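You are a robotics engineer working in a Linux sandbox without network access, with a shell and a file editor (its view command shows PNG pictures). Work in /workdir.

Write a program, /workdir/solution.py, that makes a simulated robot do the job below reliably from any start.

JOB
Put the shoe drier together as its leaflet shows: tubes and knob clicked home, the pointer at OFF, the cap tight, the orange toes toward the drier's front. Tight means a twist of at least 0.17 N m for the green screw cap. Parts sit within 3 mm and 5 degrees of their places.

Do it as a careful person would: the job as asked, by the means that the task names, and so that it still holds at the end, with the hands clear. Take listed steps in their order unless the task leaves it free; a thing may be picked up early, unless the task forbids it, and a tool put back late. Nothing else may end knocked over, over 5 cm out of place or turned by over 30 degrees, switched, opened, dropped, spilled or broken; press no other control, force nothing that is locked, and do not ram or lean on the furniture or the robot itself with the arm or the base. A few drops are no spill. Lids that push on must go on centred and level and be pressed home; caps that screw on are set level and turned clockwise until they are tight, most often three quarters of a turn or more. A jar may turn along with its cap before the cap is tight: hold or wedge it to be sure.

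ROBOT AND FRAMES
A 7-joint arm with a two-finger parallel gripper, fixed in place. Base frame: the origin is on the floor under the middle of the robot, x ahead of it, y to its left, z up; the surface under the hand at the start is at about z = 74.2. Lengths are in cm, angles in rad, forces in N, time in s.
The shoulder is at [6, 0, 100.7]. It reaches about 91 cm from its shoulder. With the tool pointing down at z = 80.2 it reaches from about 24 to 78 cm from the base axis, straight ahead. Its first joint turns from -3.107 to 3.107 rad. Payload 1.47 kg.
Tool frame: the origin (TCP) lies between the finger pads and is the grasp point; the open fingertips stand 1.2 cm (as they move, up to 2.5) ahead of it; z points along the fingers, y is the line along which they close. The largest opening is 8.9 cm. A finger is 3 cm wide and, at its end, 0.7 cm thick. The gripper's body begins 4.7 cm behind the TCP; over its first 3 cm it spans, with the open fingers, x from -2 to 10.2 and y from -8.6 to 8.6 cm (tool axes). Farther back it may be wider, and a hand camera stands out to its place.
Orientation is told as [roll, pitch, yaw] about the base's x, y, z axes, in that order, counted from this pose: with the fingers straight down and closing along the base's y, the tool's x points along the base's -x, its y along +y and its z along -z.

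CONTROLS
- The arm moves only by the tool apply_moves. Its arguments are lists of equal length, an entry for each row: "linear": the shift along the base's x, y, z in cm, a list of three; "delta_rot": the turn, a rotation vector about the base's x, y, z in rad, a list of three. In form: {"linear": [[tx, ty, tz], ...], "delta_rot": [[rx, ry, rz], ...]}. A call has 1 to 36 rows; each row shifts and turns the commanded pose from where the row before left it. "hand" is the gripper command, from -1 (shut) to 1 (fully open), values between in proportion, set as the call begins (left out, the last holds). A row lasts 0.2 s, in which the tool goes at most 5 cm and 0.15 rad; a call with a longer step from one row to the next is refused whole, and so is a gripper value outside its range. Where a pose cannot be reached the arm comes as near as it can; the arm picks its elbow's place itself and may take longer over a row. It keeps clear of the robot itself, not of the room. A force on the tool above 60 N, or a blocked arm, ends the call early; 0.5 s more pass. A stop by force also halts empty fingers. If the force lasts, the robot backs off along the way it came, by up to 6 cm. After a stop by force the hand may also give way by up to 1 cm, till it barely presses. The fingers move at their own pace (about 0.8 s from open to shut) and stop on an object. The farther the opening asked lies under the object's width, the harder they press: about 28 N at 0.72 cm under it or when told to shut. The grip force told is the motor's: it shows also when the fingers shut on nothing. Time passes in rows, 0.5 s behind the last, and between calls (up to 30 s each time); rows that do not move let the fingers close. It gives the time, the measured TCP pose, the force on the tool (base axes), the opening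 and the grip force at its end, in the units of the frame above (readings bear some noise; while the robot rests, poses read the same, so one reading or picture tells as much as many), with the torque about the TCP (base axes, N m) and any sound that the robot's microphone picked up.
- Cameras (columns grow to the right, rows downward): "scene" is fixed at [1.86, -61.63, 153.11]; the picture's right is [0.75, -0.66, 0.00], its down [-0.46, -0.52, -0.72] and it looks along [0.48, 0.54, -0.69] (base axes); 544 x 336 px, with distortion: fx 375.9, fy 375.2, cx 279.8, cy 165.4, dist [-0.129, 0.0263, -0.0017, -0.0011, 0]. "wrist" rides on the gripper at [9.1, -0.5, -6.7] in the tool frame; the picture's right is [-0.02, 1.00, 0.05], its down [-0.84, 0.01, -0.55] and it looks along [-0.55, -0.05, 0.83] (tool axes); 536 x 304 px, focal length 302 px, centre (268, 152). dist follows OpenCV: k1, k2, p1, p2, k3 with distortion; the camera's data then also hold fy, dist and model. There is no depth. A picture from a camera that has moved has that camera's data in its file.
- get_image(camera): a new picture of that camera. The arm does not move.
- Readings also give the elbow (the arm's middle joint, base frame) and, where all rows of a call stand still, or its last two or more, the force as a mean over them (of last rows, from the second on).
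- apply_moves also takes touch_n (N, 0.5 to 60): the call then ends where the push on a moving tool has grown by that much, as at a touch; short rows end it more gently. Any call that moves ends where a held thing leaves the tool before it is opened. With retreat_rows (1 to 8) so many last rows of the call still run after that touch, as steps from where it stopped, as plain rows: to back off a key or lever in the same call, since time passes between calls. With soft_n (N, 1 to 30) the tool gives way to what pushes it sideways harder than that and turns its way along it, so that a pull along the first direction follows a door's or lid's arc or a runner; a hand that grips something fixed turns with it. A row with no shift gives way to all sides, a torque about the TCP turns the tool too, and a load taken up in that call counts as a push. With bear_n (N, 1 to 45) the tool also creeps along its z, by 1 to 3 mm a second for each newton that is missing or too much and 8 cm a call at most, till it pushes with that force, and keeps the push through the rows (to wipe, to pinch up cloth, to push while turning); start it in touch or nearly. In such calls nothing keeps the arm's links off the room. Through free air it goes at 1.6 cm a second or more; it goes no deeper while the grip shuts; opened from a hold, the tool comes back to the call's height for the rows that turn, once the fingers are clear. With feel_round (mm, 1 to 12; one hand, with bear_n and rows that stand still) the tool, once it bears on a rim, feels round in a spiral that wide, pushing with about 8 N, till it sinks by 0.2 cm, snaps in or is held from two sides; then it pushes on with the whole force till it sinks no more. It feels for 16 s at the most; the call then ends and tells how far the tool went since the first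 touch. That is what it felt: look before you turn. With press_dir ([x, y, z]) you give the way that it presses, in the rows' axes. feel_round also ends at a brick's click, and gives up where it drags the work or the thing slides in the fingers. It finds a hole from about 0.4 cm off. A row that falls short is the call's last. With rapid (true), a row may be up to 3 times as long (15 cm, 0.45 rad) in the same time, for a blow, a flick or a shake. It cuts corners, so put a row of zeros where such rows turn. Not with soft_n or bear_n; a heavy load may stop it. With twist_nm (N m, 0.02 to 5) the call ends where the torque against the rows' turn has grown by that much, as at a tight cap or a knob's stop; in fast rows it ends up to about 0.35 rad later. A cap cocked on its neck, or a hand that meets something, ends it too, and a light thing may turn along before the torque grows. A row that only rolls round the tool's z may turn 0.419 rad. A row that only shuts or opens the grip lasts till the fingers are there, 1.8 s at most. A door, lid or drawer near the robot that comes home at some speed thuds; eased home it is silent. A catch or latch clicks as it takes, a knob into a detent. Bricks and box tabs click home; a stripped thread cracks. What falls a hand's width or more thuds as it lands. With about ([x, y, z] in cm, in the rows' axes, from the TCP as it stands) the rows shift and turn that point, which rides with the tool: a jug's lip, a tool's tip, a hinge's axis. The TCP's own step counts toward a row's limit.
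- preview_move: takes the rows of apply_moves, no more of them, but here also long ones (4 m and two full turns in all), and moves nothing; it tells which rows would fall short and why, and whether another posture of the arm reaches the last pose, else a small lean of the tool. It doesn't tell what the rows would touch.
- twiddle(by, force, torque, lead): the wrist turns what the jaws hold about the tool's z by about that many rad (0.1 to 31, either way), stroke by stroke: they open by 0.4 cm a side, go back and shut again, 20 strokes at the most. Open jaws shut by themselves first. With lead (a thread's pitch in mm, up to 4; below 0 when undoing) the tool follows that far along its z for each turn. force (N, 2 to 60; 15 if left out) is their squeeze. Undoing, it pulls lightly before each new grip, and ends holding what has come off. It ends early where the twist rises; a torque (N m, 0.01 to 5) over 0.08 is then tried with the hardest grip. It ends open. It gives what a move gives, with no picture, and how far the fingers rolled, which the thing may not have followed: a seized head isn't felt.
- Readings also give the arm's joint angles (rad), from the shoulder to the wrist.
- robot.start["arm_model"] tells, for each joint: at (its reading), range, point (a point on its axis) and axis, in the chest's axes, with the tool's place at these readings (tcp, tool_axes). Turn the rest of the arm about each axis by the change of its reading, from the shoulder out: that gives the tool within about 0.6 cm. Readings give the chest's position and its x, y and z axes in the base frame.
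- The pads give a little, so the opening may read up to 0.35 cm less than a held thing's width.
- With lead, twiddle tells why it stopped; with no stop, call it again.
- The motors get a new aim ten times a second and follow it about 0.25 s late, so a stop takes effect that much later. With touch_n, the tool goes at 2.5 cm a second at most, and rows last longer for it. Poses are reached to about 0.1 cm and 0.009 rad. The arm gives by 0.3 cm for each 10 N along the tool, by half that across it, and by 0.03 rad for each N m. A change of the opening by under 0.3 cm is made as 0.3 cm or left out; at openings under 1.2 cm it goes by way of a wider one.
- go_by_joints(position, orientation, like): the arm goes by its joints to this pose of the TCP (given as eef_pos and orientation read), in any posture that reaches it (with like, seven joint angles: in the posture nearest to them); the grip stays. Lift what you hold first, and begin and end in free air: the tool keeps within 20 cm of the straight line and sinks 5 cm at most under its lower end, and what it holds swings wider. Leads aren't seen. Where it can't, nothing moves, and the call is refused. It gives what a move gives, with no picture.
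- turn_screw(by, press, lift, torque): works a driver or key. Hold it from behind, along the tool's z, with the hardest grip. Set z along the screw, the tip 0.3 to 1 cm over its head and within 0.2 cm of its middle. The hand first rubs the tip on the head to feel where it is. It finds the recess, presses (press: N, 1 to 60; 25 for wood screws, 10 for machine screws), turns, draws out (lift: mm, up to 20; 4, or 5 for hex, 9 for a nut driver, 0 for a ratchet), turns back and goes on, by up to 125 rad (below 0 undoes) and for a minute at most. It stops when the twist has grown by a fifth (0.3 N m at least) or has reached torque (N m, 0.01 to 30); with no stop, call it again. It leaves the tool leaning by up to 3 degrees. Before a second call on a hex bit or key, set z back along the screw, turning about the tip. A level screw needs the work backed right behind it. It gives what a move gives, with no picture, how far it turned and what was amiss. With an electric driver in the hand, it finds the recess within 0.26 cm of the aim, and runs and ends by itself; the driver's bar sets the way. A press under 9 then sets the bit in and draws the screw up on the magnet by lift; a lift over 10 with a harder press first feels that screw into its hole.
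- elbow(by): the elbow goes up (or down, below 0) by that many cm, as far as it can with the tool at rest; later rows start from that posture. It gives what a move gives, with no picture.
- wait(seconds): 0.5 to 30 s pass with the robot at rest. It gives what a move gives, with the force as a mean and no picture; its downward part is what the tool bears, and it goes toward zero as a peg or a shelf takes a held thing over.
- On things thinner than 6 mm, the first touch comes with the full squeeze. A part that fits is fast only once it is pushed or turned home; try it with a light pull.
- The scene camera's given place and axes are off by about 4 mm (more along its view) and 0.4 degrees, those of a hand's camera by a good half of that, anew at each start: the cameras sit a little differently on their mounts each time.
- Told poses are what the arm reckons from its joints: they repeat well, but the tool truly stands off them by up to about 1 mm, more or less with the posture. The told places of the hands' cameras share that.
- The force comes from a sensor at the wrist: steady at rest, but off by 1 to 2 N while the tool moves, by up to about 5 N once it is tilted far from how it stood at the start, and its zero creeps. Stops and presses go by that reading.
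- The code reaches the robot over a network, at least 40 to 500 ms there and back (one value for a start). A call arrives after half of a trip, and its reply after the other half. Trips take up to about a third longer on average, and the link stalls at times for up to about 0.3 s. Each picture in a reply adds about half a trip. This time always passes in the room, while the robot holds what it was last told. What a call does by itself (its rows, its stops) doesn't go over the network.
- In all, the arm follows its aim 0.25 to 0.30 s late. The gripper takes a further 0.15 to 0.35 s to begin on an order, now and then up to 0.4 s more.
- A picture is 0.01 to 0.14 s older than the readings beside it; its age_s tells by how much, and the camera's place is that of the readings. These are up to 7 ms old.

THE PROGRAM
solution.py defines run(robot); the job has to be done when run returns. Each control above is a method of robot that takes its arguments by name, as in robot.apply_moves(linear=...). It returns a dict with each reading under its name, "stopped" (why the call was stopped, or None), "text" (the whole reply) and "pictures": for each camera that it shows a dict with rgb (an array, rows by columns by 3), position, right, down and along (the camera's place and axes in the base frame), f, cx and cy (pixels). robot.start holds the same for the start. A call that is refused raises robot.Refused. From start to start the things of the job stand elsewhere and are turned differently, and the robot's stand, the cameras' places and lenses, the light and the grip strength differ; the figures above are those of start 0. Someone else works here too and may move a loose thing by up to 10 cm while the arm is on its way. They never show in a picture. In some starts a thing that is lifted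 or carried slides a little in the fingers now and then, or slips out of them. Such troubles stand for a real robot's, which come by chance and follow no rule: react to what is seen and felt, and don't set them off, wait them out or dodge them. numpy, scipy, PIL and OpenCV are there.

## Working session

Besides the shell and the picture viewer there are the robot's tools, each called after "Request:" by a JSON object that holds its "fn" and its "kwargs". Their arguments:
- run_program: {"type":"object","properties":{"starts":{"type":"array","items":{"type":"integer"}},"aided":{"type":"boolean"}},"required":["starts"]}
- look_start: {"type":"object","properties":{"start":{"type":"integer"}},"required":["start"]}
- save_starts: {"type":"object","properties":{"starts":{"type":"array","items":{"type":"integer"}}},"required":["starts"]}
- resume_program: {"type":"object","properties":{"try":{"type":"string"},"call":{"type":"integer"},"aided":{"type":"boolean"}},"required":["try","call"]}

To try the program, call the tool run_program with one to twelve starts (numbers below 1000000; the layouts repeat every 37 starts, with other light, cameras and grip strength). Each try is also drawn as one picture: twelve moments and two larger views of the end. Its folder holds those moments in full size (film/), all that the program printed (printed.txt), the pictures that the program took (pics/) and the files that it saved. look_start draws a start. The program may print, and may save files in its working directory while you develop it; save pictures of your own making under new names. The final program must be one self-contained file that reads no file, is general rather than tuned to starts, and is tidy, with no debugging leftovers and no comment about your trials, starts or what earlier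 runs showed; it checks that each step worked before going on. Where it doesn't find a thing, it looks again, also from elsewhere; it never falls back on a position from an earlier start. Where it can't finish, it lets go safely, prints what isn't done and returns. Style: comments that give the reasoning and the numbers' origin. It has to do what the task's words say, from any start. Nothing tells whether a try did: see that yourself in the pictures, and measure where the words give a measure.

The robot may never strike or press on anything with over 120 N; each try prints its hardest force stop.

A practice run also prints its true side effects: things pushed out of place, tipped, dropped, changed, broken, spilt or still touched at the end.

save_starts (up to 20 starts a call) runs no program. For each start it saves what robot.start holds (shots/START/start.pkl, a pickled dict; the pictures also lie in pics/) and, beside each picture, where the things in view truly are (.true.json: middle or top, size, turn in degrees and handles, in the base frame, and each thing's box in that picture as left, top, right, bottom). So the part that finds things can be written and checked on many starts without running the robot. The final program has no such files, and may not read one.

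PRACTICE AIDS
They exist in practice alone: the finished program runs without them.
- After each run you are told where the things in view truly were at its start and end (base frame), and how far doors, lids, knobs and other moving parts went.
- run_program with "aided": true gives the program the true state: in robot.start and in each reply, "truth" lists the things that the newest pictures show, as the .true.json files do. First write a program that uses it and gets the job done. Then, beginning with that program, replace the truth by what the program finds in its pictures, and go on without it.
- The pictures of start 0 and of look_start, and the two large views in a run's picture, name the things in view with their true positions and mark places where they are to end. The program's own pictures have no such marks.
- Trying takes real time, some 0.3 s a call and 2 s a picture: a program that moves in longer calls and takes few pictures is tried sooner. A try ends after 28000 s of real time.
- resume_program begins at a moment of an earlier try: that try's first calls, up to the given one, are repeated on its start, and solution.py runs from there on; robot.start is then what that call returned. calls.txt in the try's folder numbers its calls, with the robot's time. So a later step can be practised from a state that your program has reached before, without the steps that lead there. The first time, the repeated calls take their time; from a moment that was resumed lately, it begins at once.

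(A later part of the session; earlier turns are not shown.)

```bash
cd /workdir && ls && wc -l src/*.py && cat build.sh nt.sh && cat src/10_geometry.py src/20_shapes.py
```

```text
b1.py
b2.py
ba.py
base9.pkl
build.sh
dev.py
dv.py
exp1.py
kin0.py
lay.py
lf.py
lf2.py
lib0.py
mont.py
nt.sh
pics
pk.py
prog.py
runs
sh1.py
shots
shp.py
solution.py
src
start0
survey_collect.py
t1.py
t2.py
t3.py
t4.py
t5.py
t6.py
t7.py
t8.py
t9.py
tab.py
v
   96 src/10_geometry.py
  182 src/20_shapes.py
  132 src/30_armmodel.py
  269 src/40_views.py
  210 src/50_finding.py
  119 src/60_arm.py
  199 src/70_bench.py
  138 src/80_grasps.py
   85 src/85_survey.py
  287 src/88_hand.py
  160 src/90_job.py
 1877 total
#!/bin/bash
cd /workdir; cat src/*.py > prog.py; cp prog.py solution.py
if [ "$1" = dev ]; then cat dev.py >> solution.py; fi
#!/bin/bash
# compact notes of a run
grep '^#' runs/$1/trace.txt | grep -v '^# base True' | sed -E 's/^# //; s/ +/ /g; s/\[ /[/g; s/([0-9]\.[0-9][0-9])[0-9]+/\1/g; s/np.float64//g; s/^base False.*/NOBASE/; s/^stock.*/stock/' | tr '\n' '|' | sed 's/|PLAN/\nPLAN/g'; echo
import itertools
import math
import re
from collections import namedtuple

import cv2
import numpy as np
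from scipy import ndimage
from scipy.spatial import ConvexHull, cKDTree
from scipy.spatial.transform import Rotation

cv2.setNumThreads(1)  # processor time passes in the room, so idle worker threads only cost


class Trouble(Exception):
    """A step did not work; the text says what was seen or felt."""


# ---------------------------------------------------------------------------------------------
# Geometry (cm, rad)
# ---------------------------------------------------------------------------------------------

UP = np.array([0.0, 0.0, 1.0])
TOOL_DOWN = np.diag([-1.0, 1.0, -1.0])  # the tool's axes at roll = pitch = yaw = 0


def rot_z(angle):
    c, s = math.cos(angle), math.sin(angle)
    return np.array([[c, -s, 0.0], [s, c, 0.0], [0.0, 0.0, 1.0]])


def rot_y(angle):
    c, s = math.cos(angle), math.sin(angle)
    return np.array([[c, 0.0, s], [0.0, 1.0, 0.0], [-s, 0.0, c]])


def rot(vector):
    return cv2.Rodrigues(np.asarray(vector, float))[0]


def rot_vector(matrix):
    return Rotation.from_matrix(matrix).as_rotvec()


def norm(v):
    return np.linalg.norm(v, axis=-1)


def unit(v):
    return v / np.maximum(norm(v), 1e-9)[..., None]


def wrap(angle):
    return (angle + math.pi) % (2 * math.pi) - math.pi


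class Pose:
    """A rigid frame: the columns of R are its axes, t is its origin."""

    def __init__(self, R, t):
        self.R, self.t = np.asarray(R, float), np.asarray(t, float)

    def __matmul__(self, other):
        return Pose(self.R @ other.R, self.R @ other.t + self.t)

    def __call__(self, points):
        return np.asarray(points) @ self.R.T + self.t

    def local(self, points):
        return (np.asarray(points) - self.t) @ self.R

    def inverse(self):
        return Pose(self.R.T, -self.t @ self.R)

    def shifted(self, by):
        return Pose(self.R, self.t + by)

    def raised(self, by):
        return self.shifted(by * UP)

    def backed(self, by):
        return self.shifted(-by * self.R[:, 2])

    def turned(self, vector, pivot):
        turn = rot(vector)
        return Pose(turn @ self.R, turn @ (self.t - pivot) + pivot)

    @property
    def yaw(self):
        return math.atan2(self.R[1, 0], self.R[0, 0])

    @property
    def tilt(self):
        return math.acos(min(1.0, max(-1.0, self.R[2, 2])))


# ---------------------------------------------------------------------------------------------
# The kit. All sizes were measured in hand-camera pictures and hold for scale 1; the whole kit
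# is a few percent larger or smaller together, and that one factor is measured on the base.
# ---------------------------------------------------------------------------------------------

# The base's frame lies in the middle of its top face; -y is the front (the printed side).
BASE_HALF, BASE_CORNER, BASE_HEIGHT = (11.8, 6.8), 1.6, 6.0
FRONT_SOCKETS = [(-9.2, -3.0), (9.2, -3.0)]
BACK_SOCKETS = [(-5.6, 4.0), (5.6, 4.0)]
SOCKET_HALF, SOCKET_CORNER = (1.70, 1.30), 0.45
SLOT, SLOT_HALF = (0.0, 4.0), (0.59, 2.29)
NECK, NECK_BORE, NECK_RADIUS, NECK_HEIGHT = (-2.9, -3.2), 1.3, 1.7, 0.8
SHAFT, SHAFT_HEIGHT = (2.9, -3.2), 1.1
INSERT_TOP, POCKET_FLOOR = 2.0, 0.8  # the packing inserts, over the table
SPIGOT = 1.6                         # length of a tube's narrow upper end, which takes a nozzle


def tube_sections(length):
    step = length - SPIGOT
    return [(0, 1.6, 1.2, 0, 0.4), (0.2, 1.7, 1.3, 0, 0.5), (step, 1.7, 1.3, 0, 0.5), (step + 0.01, 1.38, 0.98, 0, 0.33),
            (length - 0.2, 1.38, 0.98, 0, 0.33), (length, 1.28, 0.88, 0, 0.23)]


def round_sections(*rings):
    return [(z, r, r, 0, r) for z, r in rings]


# Each part is a stack of rounded rectangles (height, half x, half y, shift in y, corner radius)
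# over the middle of its foot. The orange toe points along -y, the knob's pointer along +y.
SECTIONS = {
    "cedar": round_sections((0, 1.29), (3.45, 1.29), (3.6, 1.17)),
    "filter": [(0, 0.55, 2.3, 0, 0.03), (4.4, 0.55, 2.3, 0, 0.03),
               (4.41, 0.52, 1.31, 0, 0.1), (6.07, 0.52, 1.31, 0, 0.1)],
    "knob": round_sections((0, 1.56), (1.77, 1.45)),
    "cap": round_sections((0, 2.14), (2.65, 2.14), (2.8, 2.0)),
    "short tube": tube_sections(9.0),
    "long tube": tube_sections(14.0),
    "blue nozzle": [(0, 1.85, 1.45, 0, 0.6), (1.9, 1.85, 1.46, 0, 0.6), (3.0, 1.96, 0.78, 0, 0.55),
                    (5.46, 2.11, 0.67, 0, 0.55), (7.0, 1.81, 0.58, 0, 0.5), (7.75, 1.1, 0.47, 0, 0.3)],
    "orange nozzle": [(0, 1.85, 1.46, 0, 0.6), (1.93, 1.82, 1.48, 0, 0.55), (4.22, 2.01, 1.43, -0.34, 1.0),
                      (5.98, 2.24, 1.16, -1.25, 0.92), (7.4, 2.1, 0.91, -2.39, 0.72),
                      (8.27, 1.54, 0.54, -3.44, 0.53)],
}
COLOUR = {"cedar": "wood", "filter": "grey", "knob": "dark", "cap": "green", "short tube": "dark",
          "long tube": "dark", "blue nozzle": "blue", "orange nozzle": "orange"}
ROUND = ("cedar", "knob", "cap")
SNAPPING = ("knob", "short tube", "long tube")

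# The leaflet's steps, in its order. The heights are those of the part's foot over the base's top: where
# it meets the mouth of its seat, where it stops when merely set in, and where it is when it is home.
Step = namedtuple("Step", "name place mouth stop home")
STEPS = ([Step("cedar", NECK, NECK_HEIGHT, -1.4, -1.4), Step("filter", SLOT, 0.0, -4.0, -4.0),
          Step("knob", SHAFT, SHAFT_HEIGHT, 0.2, 0.05), Step("cap", NECK, NECK_HEIGHT, 0.48, 0.0)]
         + [Step("short tube", place, 0.0, -2.25, -2.4) for place in FRONT_SOCKETS]
         + [Step("long tube", place, 0.0, -2.25, -2.4) for place in BACK_SOCKETS]
         + [Step("blue nozzle", place, 6.6, 5.0, 5.0) for place in FRONT_SOCKETS]
         + [Step("orange nozzle", place, 11.6, 10.0, 10.0) for place in BACK_SOCKETS])


def rounded_rectangle(half_x, half_y, radius, per_corner=4):
    """Its outline, counter-clockwise."""
    radius = min(radius, half_x - 1e-3, half_y - 1e-3)
    arc = np.linspace(0, math.pi / 2, per_corner)
    return np.concatenate([
        np.c_[sx * (half_x - radius) + radius * np.cos(arc + i * math.pi / 2),
              sy * (half_y - radius) + radius * np.sin(arc + i * math.pi / 2)]
        for i, (sx, sy) in enumerate([(1, 1), (-1, 1), (-1, -1), (1, -1)])])


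def along_segments(starts, ends, lengths, spacing):
    """Evenly spread points on a set of segments, with each one's direction."""
    total = np.cumsum(lengths)
    at = np.arange(spacing / 2, total[-1], spacing)
    k = np.searchsorted(total, at)
    part = 1 - (total[k] - at) / lengths[k]
    return starts[k] + part[:, None] * (ends - starts)[k], unit(ends - starts)[k]


def rim(centre, z, half, radius, spacing=0.25):
    """Points and directions round a level rounded rectangle."""
    corners = rounded_rectangle(*half, radius, 8) + centre
    corners = np.c_[corners, np.full(len(corners), z)]
    following = np.roll(corners, -1, 0)
    return along_segments(corners, following, norm(following - corners), spacing)


class Solid:
    """A closed triangle mesh through a stack of sections."""

    def __init__(self, sections, scale=1.0, per_corner=4):
        self.sections = np.array(sections, float) * scale
        n = 4 * per_corner
        self.rings = np.array([np.c_[rounded_rectangle(hx, hy, r, per_corner) + [0, y], np.full(n, z)]
                               for z, hx, hy, y, r in self.sections])
        self.vertices = self.rings.reshape(-1, 3)
        self.height = self.sections[-1, 0]
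        top = len(self.vertices) - n
        faces = []
        for low, i in itertools.product(range(0, top, n), range(n)):
            a, b = low + i, low + (i + 1) % n
            faces += [(a, b, b + n), (a, b + n, a + n)]
        for i in range(1, n - 1):
            faces += [(0, i + 1, i), (top, top + i, top + i + 1)]
        owner = {(f[i], f[(i + 1) % 3]): k for k, f in enumerate(faces) for i in range(3)}
        self.faces = np.array(faces)
        self.edges = np.array([(a, b, k, owner[b, a]) for (a, b), k in owner.items()])
        self.skin = np.concatenate([rim((0, y), z, (hx, hy), r, 0.6)[0] for z, hx, hy, y, r in self.slices(0.6)])
        self.middle = self.skin.mean(0)
        self.box = np.array([[self.vertices.min(0), self.vertices.max(0)]])

    def slices(self, spacing):
        levels = self.sections[:, 0]
        z = np.linspace(levels[0], levels[-1], 2 + int((levels[-1] - levels[0]) / spacing))
        return np.array([np.interp(z, levels, column) for column in self.sections.T]).T

    def paint(self, mask, pixels):
        """Fills the silhouette in, given the vertices' pixels: each storey of the stack is convex."""
        rings = np.round(np.clip(pixels, -4000, 4000) * 16).astype(np.int32).reshape(len(self.rings), -1, 2)
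        for low, high in zip(rings, rings[1:]):
            cv2.fillConvexPoly(mask, cv2.convexHull(np.r_[low, high]), 1, cv2.LINE_8, 4)

    def outline(self, view, pose, count):
        """About `count` points of the silhouette in a view, and their directions (own frame)."""
        px = view.project(pose(self.vertices))
        a, b = (px[self.faces[:, i]] - px[self.faces[:, 0]] for i in (1, 2))
        facing = a[:, 0] * b[:, 1] < a[:, 1] * b[:, 0]
        first, second = self.edges[facing[self.edges[:, 2]] & ~facing[self.edges[:, 3]], :2].T
        lengths = norm(px[second] - px[first]) + 1e-9
        points, directions = along_segments(self.vertices[first], self.vertices[second], lengths,
                                            lengths.sum() / count)
        # Folds that lie inside the silhouette are dropped: just outside them is still the part.
        low, zoom = px.min(0), 190 / np.ptp(px, axis=0).max()
        mask = np.zeros((200, 200), np.uint8)
        self.paint(mask, (px - low) * zoom + 5)
        at, outward = view.project_edges(pose, points, directions)
        column, row = np.round((at - low) * zoom + 5 + 2 * outward).astype(int).clip(0, 199).T
        outer = mask[row, column] == 0
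        return points[outer], directions[outer]


class Kind(Solid):
    """One kind of part, at this start's scale, less the lowest `hidden` cm."""

    def __init__(self, name, scale, hidden=0.0):
        sections = np.array(SECTIONS[name])
        cut = [np.interp(hidden, sections[:, 0], column) for column in sections.T]
        super().__init__([cut, *sections[sections[:, 0] > hidden]], scale, 8 if name in ROUND else 4)
        self.name, self.colour, self.round = name, COLOUR[name], name in ROUND
        self.two_way = name not in ("knob", "orange nozzle")  # also right when turned by half a turn

    def rests(self):
        """The poses in which it can lie on a level face, with its middle over the origin; upright first."""
        planes = ConvexHull(self.vertices - self.middle).equations
        downs = [-UP]
        for plane in sorted(planes, key=lambda p: -p[3]):
            down = plane[:3]
            stable = (planes[:, :3] @ (-plane[3] * down) + planes[:, 3]).max() < 1e-3
            twins = np.linspace(0, 2 * math.pi, 24 if self.round else 2 if self.two_way else 1, endpoint=False)
            if stable and all(rot_z(turn) @ down @ known < 0.9 for known in downs for turn in twins):
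                downs.append(down)
        poses = []
        for down in downs:
            axis = np.cross(down, -UP)
            turn = rot(unit(axis + [1e-6, 0, 0]) * math.atan2(norm(axis), -down[2]))
            poses.append(Pose(turn, -np.r_[(turn @ self.middle)[:2], (self.vertices @ turn[2]).min()]))
        return poses


def base_rims():
    """The base's sharp edges: points, directions, and +1 where it is brighter outside the rim."""
    rims = [(rim(c, 0, SOCKET_HALF, SOCKET_CORNER), 1) for c in FRONT_SOCKETS + BACK_SOCKETS]
    rims += [(rim(SLOT, 0, SLOT_HALF, 0.02), 1), (rim(NECK, NECK_HEIGHT, (NECK_BORE,) * 2, NECK_BORE), 1),
             (rim(NECK, NECK_HEIGHT, (NECK_RADIUS,) * 2, NECK_RADIUS), -1)]
    return (np.concatenate([r[0] for r, _ in rims]), np.concatenate([r[1] for r, _ in rims]),
            np.concatenate([np.full(len(r[0]), sign) for r, sign in rims]))


BASE_RIMS = base_rims()
BASE_SECTIONS = [(-BASE_HEIGHT, *BASE_HALF, 0, BASE_CORNER), (-0.3, *BASE_HALF, 0, BASE_CORNER),
                 (0, BASE_HALF[0] - 0.2, BASE_HALF[1] - 0.2, 0, BASE_CORNER - 0.2)]
```

```bash
cd /workdir && cat src/30_armmodel.py src/40_views.py
```

```text
# ---------------------------------------------------------------------------------------------
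# The arm and the hand, for planning. Link lengths are those of robot.start["arm_model"] with
# all joints turned back to zero.
# ---------------------------------------------------------------------------------------------

SHOULDER = np.array([6.0, 0.0, 100.7])
UPPER_ARM, FOREARM = np.array([5.25, 0.0, 29.3]), np.array([-7.75, 0.0, 34.25])
WRIST_TO_TCP = np.array([-7.6, 0.0, 24.68])
FLANGE = np.diag([-1.0, -1.0, 1.0])
LONGEST_REACH = 64.2  # shoulder to wrist; fully stretched it is 64.9
JOINT_LOW = np.array([-2.95, -1.9, -2.95, 0.1, -2.95, -1.5, -2.95])  # 0.1 rad inside the ranges
JOINT_HIGH = np.array([2.95, 1.9, 2.95, 2.95, 2.95, 2.6, 2.95])
POLE, POLE_BERTH = np.array([-10.0, 19.0]), 13.0  # the elbow keeps this far from the pole on the robot's stand
SWINGS = (0.0, 0.3, -0.3, 0.6, -0.6)  # swinging the elbow aside closes the gap in the last joint's range
FULL_OPENING = 8.9


def azimuth(point):
    return math.atan2(point[1] - SHOULDER[1], point[0] - SHOULDER[0])


def radius(point):
    return math.hypot(point[0] - SHOULDER[0], point[1] - SHOULDER[1])


def polar(distance, angle, z):
    return np.array([SHOULDER[0] + distance * math.cos(angle), distance * math.sin(angle), z])


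def forward(joints):
    """The tool's pose, and the places of the elbow and the wrist."""
    upper = rot_z(joints[0]) @ rot_y(joints[1]) @ rot_z(joints[2])
    fore = upper @ rot_y(joints[3])
    hand = fore @ rot_z(joints[4]) @ rot_y(joints[5])
    elbow = SHOULDER + upper @ UPPER_ARM
    wrist = elbow + fore @ FOREARM
    return Pose(hand @ rot_z(joints[6]) @ FLANGE, wrist + hand @ WRIST_TO_TCP), elbow, wrist


def posture(tool, swing=0.0):
    """Joint angles for a tool pose with the elbow `swing` rad off its highest place, or None."""
    l1, l2 = math.hypot(*UPPER_ARM), math.hypot(*FOREARM)
    straight = math.atan2(UPPER_ARM[0], UPPER_ARM[2]) - math.atan2(FOREARM[0], FOREARM[2])
    z = tool.R[:, 2]
    on_axis = tool.t - WRIST_TO_TCP[2] * z - SHOULDER
    fore_axis = np.array([on_axis[0], on_axis[1], 0.0])
    # The wrist lies beside the tool's axis, on the side that the forearm comes from: iterate.
    for _ in range(6):
        side = fore_axis - (fore_axis @ z) * z
        wrist = on_axis + WRIST_TO_TCP[0] * side / max(math.hypot(*side), 1e-9)
        reach = math.hypot(*wrist)
        j4 = straight + math.acos(min(1.0, max(-1.0, (reach ** 2 - l1 ** 2 - l2 ** 2) / (2 * l1 * l2))))
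        folded = UPPER_ARM + rot_y(j4) @ FOREARM
        j1 = math.atan2(wrist[1], wrist[0])
        j2, j3 = math.acos(wrist[2] / reach) - math.atan2(folded[0], folded[2]), 0.0
        upper = rot_z(j1) @ rot_y(j2)
        if swing:
            upper = rot(wrist / reach * swing) @ upper
        fore = upper @ rot_y(j4)
        fore_axis = fore[:, 2]
    if reach > LONGEST_REACH or norm((SHOULDER + upper @ UPPER_ARM)[:2] - POLE) < POLE_BERTH:
        return None
    if swing:
        s = -1.0 if upper[2, 0] > 0 else 1.0
        j1, j2 = math.atan2(s * upper[1, 2], s * upper[0, 2]), s * math.acos(upper[2, 2])
        j3 = math.atan2(s * upper[2, 1], -s * upper[2, 0])
    rest = fore.T @ tool.R @ FLANGE
    joints = np.array([j1, j2, j3, j4, math.atan2(rest[1, 2], rest[0, 2]), math.acos(min(1.0, rest[2, 2])),
                       math.atan2(rest[2, 1], -rest[2, 0])])
    # A nearly straight wrist is singular: small moves would spin joints 5 and 7.
    if joints[5] < 0.3 or (joints < JOINT_LOW).any() or (joints > JOINT_HIGH).any():
        return None
    return joints


def any_posture(tool):
    return next((joints for joints in (posture(tool, swing) for swing in SWINGS) if joints is not None), None)


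def within_reach(tool):
    """The pose, moved toward the middle of the arm's range as far as needed, and its joints; or None."""
    inward = rot_z(azimuth(tool.t))[:, 0] * (-1 if radius(tool.t) > 42 else 1)
    for shift in range(0, 32, 2):
        joints = any_posture(tool.shifted(shift * inward))
        if joints is not None:
            return tool.shifted(shift * inward), joints
    return None


def tip_ahead(opening):
    """The fingertips swing on 5.5 cm links: 1.2 cm ahead of the TCP when open, up to 2.5 cm."""
    return math.sqrt(5.5 ** 2 - (3.55 - (FULL_OPENING - opening) / 2) ** 2) - 3.0


def finger_boxes(opening):
    """Low and high corners (tool frame) of boxes round each finger, which thickens toward its links."""
    tip, y = tip_ahead(opening), opening / 2
    one = np.array([[(-1.5, y, tip - 1.5), (1.5, y + 0.85, tip)],
                    [(-1.6, y, tip - 3.8), (1.6, y + 1.4, tip - 1.5)],
                    [(-1.6, y + 0.2, tip - 5.0), (1.6, y + 2.6, tip - 3.8)],
                    [(-1.6, y + 0.3, -7.7), (1.6, y + 4.15, tip - 5.0)]])
    return np.r_[one, np.sort(one * [1, -1, 1], axis=1)]


# Palm, gripper housing with its plug, wrist, hand camera and the camera's rod (tool frame).
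BODY_BOXES = np.array([[(-2.1, -5.0, -7.7), (2.1, 5.0, -4.7)], [(-4.0, -6.5, -15.0), (4.0, 6.5, -7.7)],
                       [(-6.0, -2.0, -15.0), (-4.0, 2.0, -10.0)], [(-5.0, -5.0, -29.0), (5.0, 5.0, -15.0)],
                       [(7.5, -2.0, -10.0), (12.0, 2.0, -5.6)], [(4.0, -1.0, -15.0), (9.0, 1.0, -9.0)]])


CORNER_PICKS = np.array(list(itertools.product((0, 1), repeat=3)))


def box_corners(boxes):
    return boxes[:, CORNER_PICKS, np.arange(3)].reshape(-1, 3)


def segment_distance(points, a, b):
    part = np.clip((points - a) @ (b - a) / ((b - a) @ (b - a)), 0, 1)
    return norm(points - a - part[:, None] * (b - a))


def box_distance(points, boxes):
    """Distance from each point to the nearest box, negative inside."""
    beyond = np.abs(points[:, None] - boxes.mean(1)) - (boxes[:, 1] - boxes[:, 0]) / 2
    return (norm(np.maximum(beyond, 0)) + np.minimum(beyond.max(2), 0)).min(1)


def tool_pose(reading):
    return Pose(Rotation.from_euler("xyz", reading["orientation"]).as_matrix() @ TOOL_DOWN, reading["eef_pos"])


# ---------------------------------------------------------------------------------------------
# Pictures, and fitting known shapes to their edges
# ---------------------------------------------------------------------------------------------

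class Lens:
    """What is learnt about a camera at this start: the error of its told place, and its colour cast."""

    def __init__(self):
        self.error = np.zeros(6)  # shift and turn, in the camera's own axes
        self.gain = np.ones(3, np.float32)


def sample(image, pixels, mode=cv2.INTER_LINEAR):
    """The image's values at a two-dimensional array of pixel positions."""
    return cv2.remap(image, pixels.astype(np.float32), None, mode)


def ramp(x, zero, one):
    return np.clip((x - zero) / (one - zero), 0, 1)


def colour_maps(rgb):
    """How much (0 to 1) each pixel of a white-balanced picture looks like each material.

    The logarithms of red / green and blue / green hardly change with shade or exposure. Typical values:
    blue (-0.65, 0.5), green (-0.7, -0.4), orange (0.6, -0.7), cedar and cardboard (0.2, -0.25),
    the mat (-0.22, -0.1), dark plastic (-0.03, 0.07).
    """
    soft = cv2.GaussianBlur(rgb, (0, 0), 0.7) + 8  # the offset calms the grain in black areas
    red, blue = np.log(soft[..., 0] / soft[..., 1]), np.log(soft[..., 2] / soft[..., 1])
    light = soft.mean(2) / soft.mean()
    warm, green = 0.6 * red - 0.8 * blue, -0.85 * red - 0.52 * blue
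    grey = ramp(np.hypot(red + 0.02, blue - 0.07), 0.3, 0.2) * ramp(warm, 0.12, 0.04) * ramp(green, 0.15, 0.08)
    return {
        "blue": ramp(0.6 * blue - 0.8 * red, 0.28, 0.48) * ramp(blue, 0.1, 0.2) * ramp(red, -0.1, -0.2),
        "green": ramp(green, 0.36, 0.52) * ramp(blue, -0.1, -0.2) * ramp(red, -0.15, -0.3),
        "orange": ramp(warm, 0.38, 0.58) * ramp(red, 0.18, 0.3) * ramp(blue, -0.2, -0.3),
        "wood": (ramp(warm, 0.06, 0.16) * ramp(warm, 0.8, 0.6) * ramp(red, 0.0, 0.08) * ramp(blue, 0.0, -0.06)
                 * ramp(blue + 1.3 * red, -0.38, -0.25)),
        "dark": np.maximum(grey * ramp(light, 1.15, 0.8), ramp(light, 0.3, 0.2)),
        "grey": np.maximum(grey, ramp(light, 0.3, 0.2)),
        "mat": ramp(green, 0.06, 0.12) * ramp(green, 0.55, 0.45) * ramp(blue, 0.16, 0.08) * ramp(red, 0.0, -0.06),
        "pale": ramp(np.hypot(red, blue), 0.25, 0.18) * ramp(light, 0.45, 0.6),
    }


def camera_pose(picture):
    return Pose(np.array([picture["right"], picture["down"], picture["along"]]).T, picture["position"])


class View:
    """One picture, with the tool's pose and opening if it is the hand camera's."""

    def __init__(self, picture, lens, tool=None, opening=None):
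        self.raw, self.lens, self.tool = picture["rgb"], lens, tool
        self.rgb = self.raw.astype(np.float32)
        self.grey = self.rgb.mean(2)
        self.told, self.f = camera_pose(picture), picture["f"]
        self.centre = np.array([picture["cx"], picture["cy"]]) - 0.5  # pixel centres are whole numbers
        self.distortion = picture.get("dist")
        self.colours = {}
        self.correct()
        self.clear = np.zeros(self.grey.shape, np.uint8)  # 1 where neither border nor finger is in the way
        self.clear[3:-3, 3:-3] = 1
        if tool is not None:
            for box in finger_boxes(opening)[[0, 1, 2, 4, 5, 6]]:
                corners = box_corners(box[None] + [[-0.15], [0.15]])
                cv2.fillConvexPoly(self.clear, cv2.convexHull(self.project(tool(corners)).astype(np.int32)), 0)

    def correct(self):
        """Takes over what is now known about the lens."""
        self.camera = self.told @ Pose(rot(self.lens.error[3:]), self.lens.error[:3])
        self.colours = {}

    def project(self, points):
        local = self.camera.local(points)
        flat = local[..., :2] / np.maximum(local[..., 2:], 0.5)
        if self.distortion is not None:
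            r2 = np.minimum((flat ** 2).sum(-1, keepdims=True), 1.5)
            flat = flat * (1 + self.distortion[0] * r2 + self.distortion[1] * r2 ** 2)
        return flat * self.f + self.centre

    def project_edges(self, pose, points, directions):
        """Pixels of edge points, and the unit normals that point out of the outline."""
        at = self.project(pose(points))
        tangent = unit(self.project(pose(points + 0.01 * directions)) - at)
        return at, np.c_[-tangent[:, 1], tangent[:, 0]]

    def on_level(self, pixels, z):
        """Where the pixels' rays meet the height z."""
        rays = np.c_[(pixels - self.centre) / self.f, np.ones(len(pixels))] @ self.camera.R.T
        return self.camera.t + rays * ((z - self.camera.t[2]) / np.minimum(rays[:, 2], -1e-3))[:, None]

    def shows(self, pixels, mask=None):
        mask = self.clear if mask is None else mask
        column = np.clip(np.round(pixels[..., 0]), 0, mask.shape[1] - 1).astype(int)
        row = np.clip(np.round(pixels[..., 1]), 0, mask.shape[0] - 1).astype(int)
        return mask[row, column] > 0

    def without(self, solids):
        """The clear pixels that none of these (solid, pose) covers or borders on."""
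        covered = np.zeros_like(self.clear)
        for solid, pose in solids:
            if self.camera.local(pose(solid.middle))[2] > 1:
                solid.paint(covered, self.project(pose(solid.vertices)))
        return self.clear & (1 - cv2.dilate(covered, np.ones((7, 7), np.uint8)))

    def colour(self, name):
        if not self.colours:
            self.colours = {name: image.astype(np.float32)
                            for name, image in colour_maps(self.rgb * self.lens.gain).items()}
        return self.colours[name]


def find_edges(image, at, normals, reach, sign, least):
    """Searches along each normal for a step of at least `least` per pixel. `sign` tells whether a
    one-channel image rises or falls there. Gives the offsets (sub-pixel) and where one was found."""
    steps = np.arange(-reach - 1, reach + 1.01, 0.25)
    profile = sample(image, at[:, None] + steps[:, None] * normals[:, None], cv2.INTER_CUBIC)
    slope = profile[:, 4:] - profile[:, :-4]
    slope = norm(slope) if slope.ndim == 3 else slope * np.reshape(sign, (-1, 1))
    before, here, after, steps = slope[:, :-2], slope[:, 1:-1], slope[:, 2:], steps[3:-3]
    peak = (here >= before) & (here > after) & (here > least)
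    best = np.arange(len(at)), np.argmax(peak * np.sqrt(np.abs(here)) * np.exp(-0.5 * (steps / reach) ** 2), 1)
    bend = np.minimum(before[best] - 2 * here[best] + after[best], -1e-6)
    return steps[best[1]] + 0.125 * np.clip((before[best] - after[best]) / bend, -1, 1), peak[best]


# One view's evidence: points of the model (its own frame), the pixels at which their edges were
# found, the edges' normals, and how many points were looked for.
Matches = namedtuple("Matches", "view points pixels normals sought")
Fit = namedtuple("Fit", "pose growth support count spread")
EDGE_NOISE = 1.0  # px; more than one edge point's own noise, since neighbours err together
POSTURE_NOISE = np.array([0.03] * 3 + [0.0007] * 3)  # how the told pose's error differs between views


def match_edges(view, pose, points, directions, mask, image, reach, sign, least):
    at, normals = view.project_edges(pose, points, directions)
    seen = view.shows(at, mask)
    if not seen.any():
        return None
    points, at, normals = points[seen], at[seen], normals[seen]
    offset, found = find_edges(image, at, normals, reach, sign[seen] if np.ndim(sign) else sign, least)
    return Matches(view, points[found], (at + offset[:, None] * normals)[found], normals[found], len(at))


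def fit_pose(start, views, match, reaches, freedom, frame=None, calibrate=False):
    """Moves a model until its edges lie on the pictures' edges (robust Gauss-Newton).

    match(view, pose, growth, reach) gives a view's Matches. `freedom` holds the expected errors of
    `start`: three shifts and three turns in the axes of `frame` (level, at the model's origin, if left
    out). With `calibrate`, the model's size and the error of the camera's mount are fitted as well.
    """
    frame = frame or Pose(np.eye(3), start.t)
    lens = views[0].lens
    size = 13 if calibrate else 6
    prior = np.diag(1 / np.maximum(np.r_[freedom, 0.1, [0.2] * 3, [0.004] * 3][:size], 1e-5) ** 2)
    wobble = np.diag(1 / (POSTURE_NOISE * (1 if len(views) > 1 else 1e-3)) ** 2)
    x = np.r_[np.zeros(7), lens.error]

    def placed():
        return start.turned(frame.R @ x[3:6], frame.t).shifted(frame.R @ x[:3])

    for reach in reaches:
        grown = 1 + x[6]
        evidence = [m for m in (match(view, placed(), grown, reach) for view in views) if m]
        for _ in range(3):
            pose, hessian, gradient, close = placed(), prior.copy(), prior @ x[:size], 0
            for view, points, pixels, normals, _ in evidence:
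                world = pose(points * (1 + x[6]) / grown)
                local = view.camera.local(world)
                miss = ((view.project(world) - pixels) * normals).sum(1)
                # How the miss changes as the point moves, in the camera's axes and in the room's.
                pull = view.f / local[:, 2:] * np.c_[normals, -(normals * local[:, :2]).sum(1) / local[:, 2]]
                push = pull @ view.camera.R.T
                by_camera = -np.c_[pull, np.cross(local, pull)]
                by_model = np.c_[push @ frame.R, np.cross(world - frame(x[:3]), push) @ frame.R,
                                 (push * (world - pose.t)).sum(1), by_camera][:, :size]
                weight = 1 / (1 + (miss / (0.3 * reach)) ** 2)[:, None] / EDGE_NOISE ** 2
                # Each view's own small pose error is solved for and taken out (Schur complement).
                mixed = by_model.T @ (weight * by_camera)
                relief = mixed @ np.linalg.inv(by_camera.T @ (weight * by_camera) + wobble)
                hessian += by_model.T @ (weight * by_model) - relief @ mixed.T
                gradient += (weight * by_model).T @ miss - relief @ ((weight * by_camera).T @ miss)
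                close += (np.abs(miss) < 1.2).sum()
            x[:size] -= np.linalg.solve(hessian, gradient)
            if calibrate:
                lens.error = x[7:].copy()
                for view in views:
                    view.correct()
    sought = sum(m.sought for m in evidence)
    return Fit(placed(), 1 + x[6], close / max(sought, 1), close, np.sqrt(np.diag(np.linalg.inv(hessian)))[:6])


class Grid:
    """A level raster over part of the room; rows run along y, columns along x."""

    def __init__(self, low, high, cell):
        self.low, self.cell = np.asarray(low, float)[:2], cell
        self.x, self.y = np.meshgrid(np.arange(low[0], high[0], cell), np.arange(low[1], high[1], cell))

    def pixels(self, view, z):
        return view.project(np.dstack([self.x, self.y, np.full_like(self.x, z)]))

    def value(self, image, point):
        column, row = np.round((point[:2] - self.low) / self.cell).astype(int)
        return image[np.clip(row, 0, image.shape[0] - 1), np.clip(column, 0, image.shape[1] - 1)]

    def point(self, row, column, z):
        return np.r_[self.low + self.cell * np.array([column, row]), z]


def spot_base(view, grid, z, scales, yaws):
    """Best match (score, pose, scale) of the base's top, white with dark holes, in one view."""
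    pixels = grid.pixels(view, z)
    whiteness = cv2.GaussianBlur(view.rgb.min(2), (0, 0), 0.8)
    plan = np.where(view.shows(pixels), sample(whiteness, pixels), whiteness.mean()).astype(np.float32)
    # A faint pattern keeps the normalised match from blowing up where the picture is blank.
    plan += 12 * (np.indices(plan.shape).sum(0) % 2).astype(np.float32)
    half = int(16.5 / grid.cell)
    best = (-1.0, None, None)
    for scale, yaw in itertools.product(scales, yaws):
        def patch(*outlines):
            image = np.zeros((2 * half + 1,) * 2, np.float32)
            for outline in outlines:
                corners = outline * scale @ rot_z(yaw)[:2, :2].T / grid.cell + half
                cv2.fillConvexPoly(image, np.round(corners * 16).astype(np.int32), 1, cv2.LINE_8, 4)
            return image

        def mean(weights, image=plan):
            return cv2.filter2D(image, -1, weights / weights.sum(), borderType=cv2.BORDER_REPLICATE)

        holes = [patch(rounded_rectangle(1.3, 0.9, 0.3) + c) for c in FRONT_SOCKETS + BACK_SOCKETS]
        marks = patch(*[rounded_rectangle(2.2, 1.8, 0.3) + c for c in FRONT_SOCKETS + BACK_SOCKETS],
                      rounded_rectangle(1.1, 2.8, 0.1) + SLOT, rounded_rectangle(2.4, 2.4, 2.4) + NECK,
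                      rounded_rectangle(1.8, 1.8, 1.8) + SHAFT)
        face = patch(rounded_rectangle(11.2, 6.2, 1.5)) * (1 - marks)
        around = patch(rounded_rectangle(13.6, 8.6, 3)) - patch(rounded_rectangle(12.4, 7.4, 2))
        white = mean(face)
        uneven = np.sqrt(np.maximum(mean(face, plan ** 2) - white ** 2, 0))
        score = (white - 0.65 * mean(sum(holes)) - 0.35 * mean(around) - uneven) / (white + 20)
        row, column = np.unravel_index(score.argmax(), score.shape)
        if score[row, column] > best[0]:
            best = (score[row, column], Pose(rot_z(yaw), grid.point(row, column, z)), scale)
    return best


def base_matcher(scale, covers=()):
    """Matches the rims on the base's top, leaving out what `covers` (solid, pose) hide."""
    masks = {}
    body = Solid(BASE_SECTIONS, scale)

    def match(view, pose, growth, reach):
        if view not in masks:
            masks[view] = view.without(covers)
        points, directions, signs = BASE_RIMS
        points = points * scale
        if reach > 2:
            # From afar a hole's floor can be taken for its rim. The top's outline cannot be
            # mistaken, but it is rounded, so it only serves to get near.
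            border, along = body.outline(view, pose, 400)
            top = border[:, 2] > -0.4
            points, directions = np.r_[points, border[top]], np.r_[directions, along[top]]
            signs = np.r_[signs, np.full(top.sum(), -1)]
        return match_edges(view, pose, points * growth, directions, masks[view], view.grey, reach, signs, 5)

    return match
```

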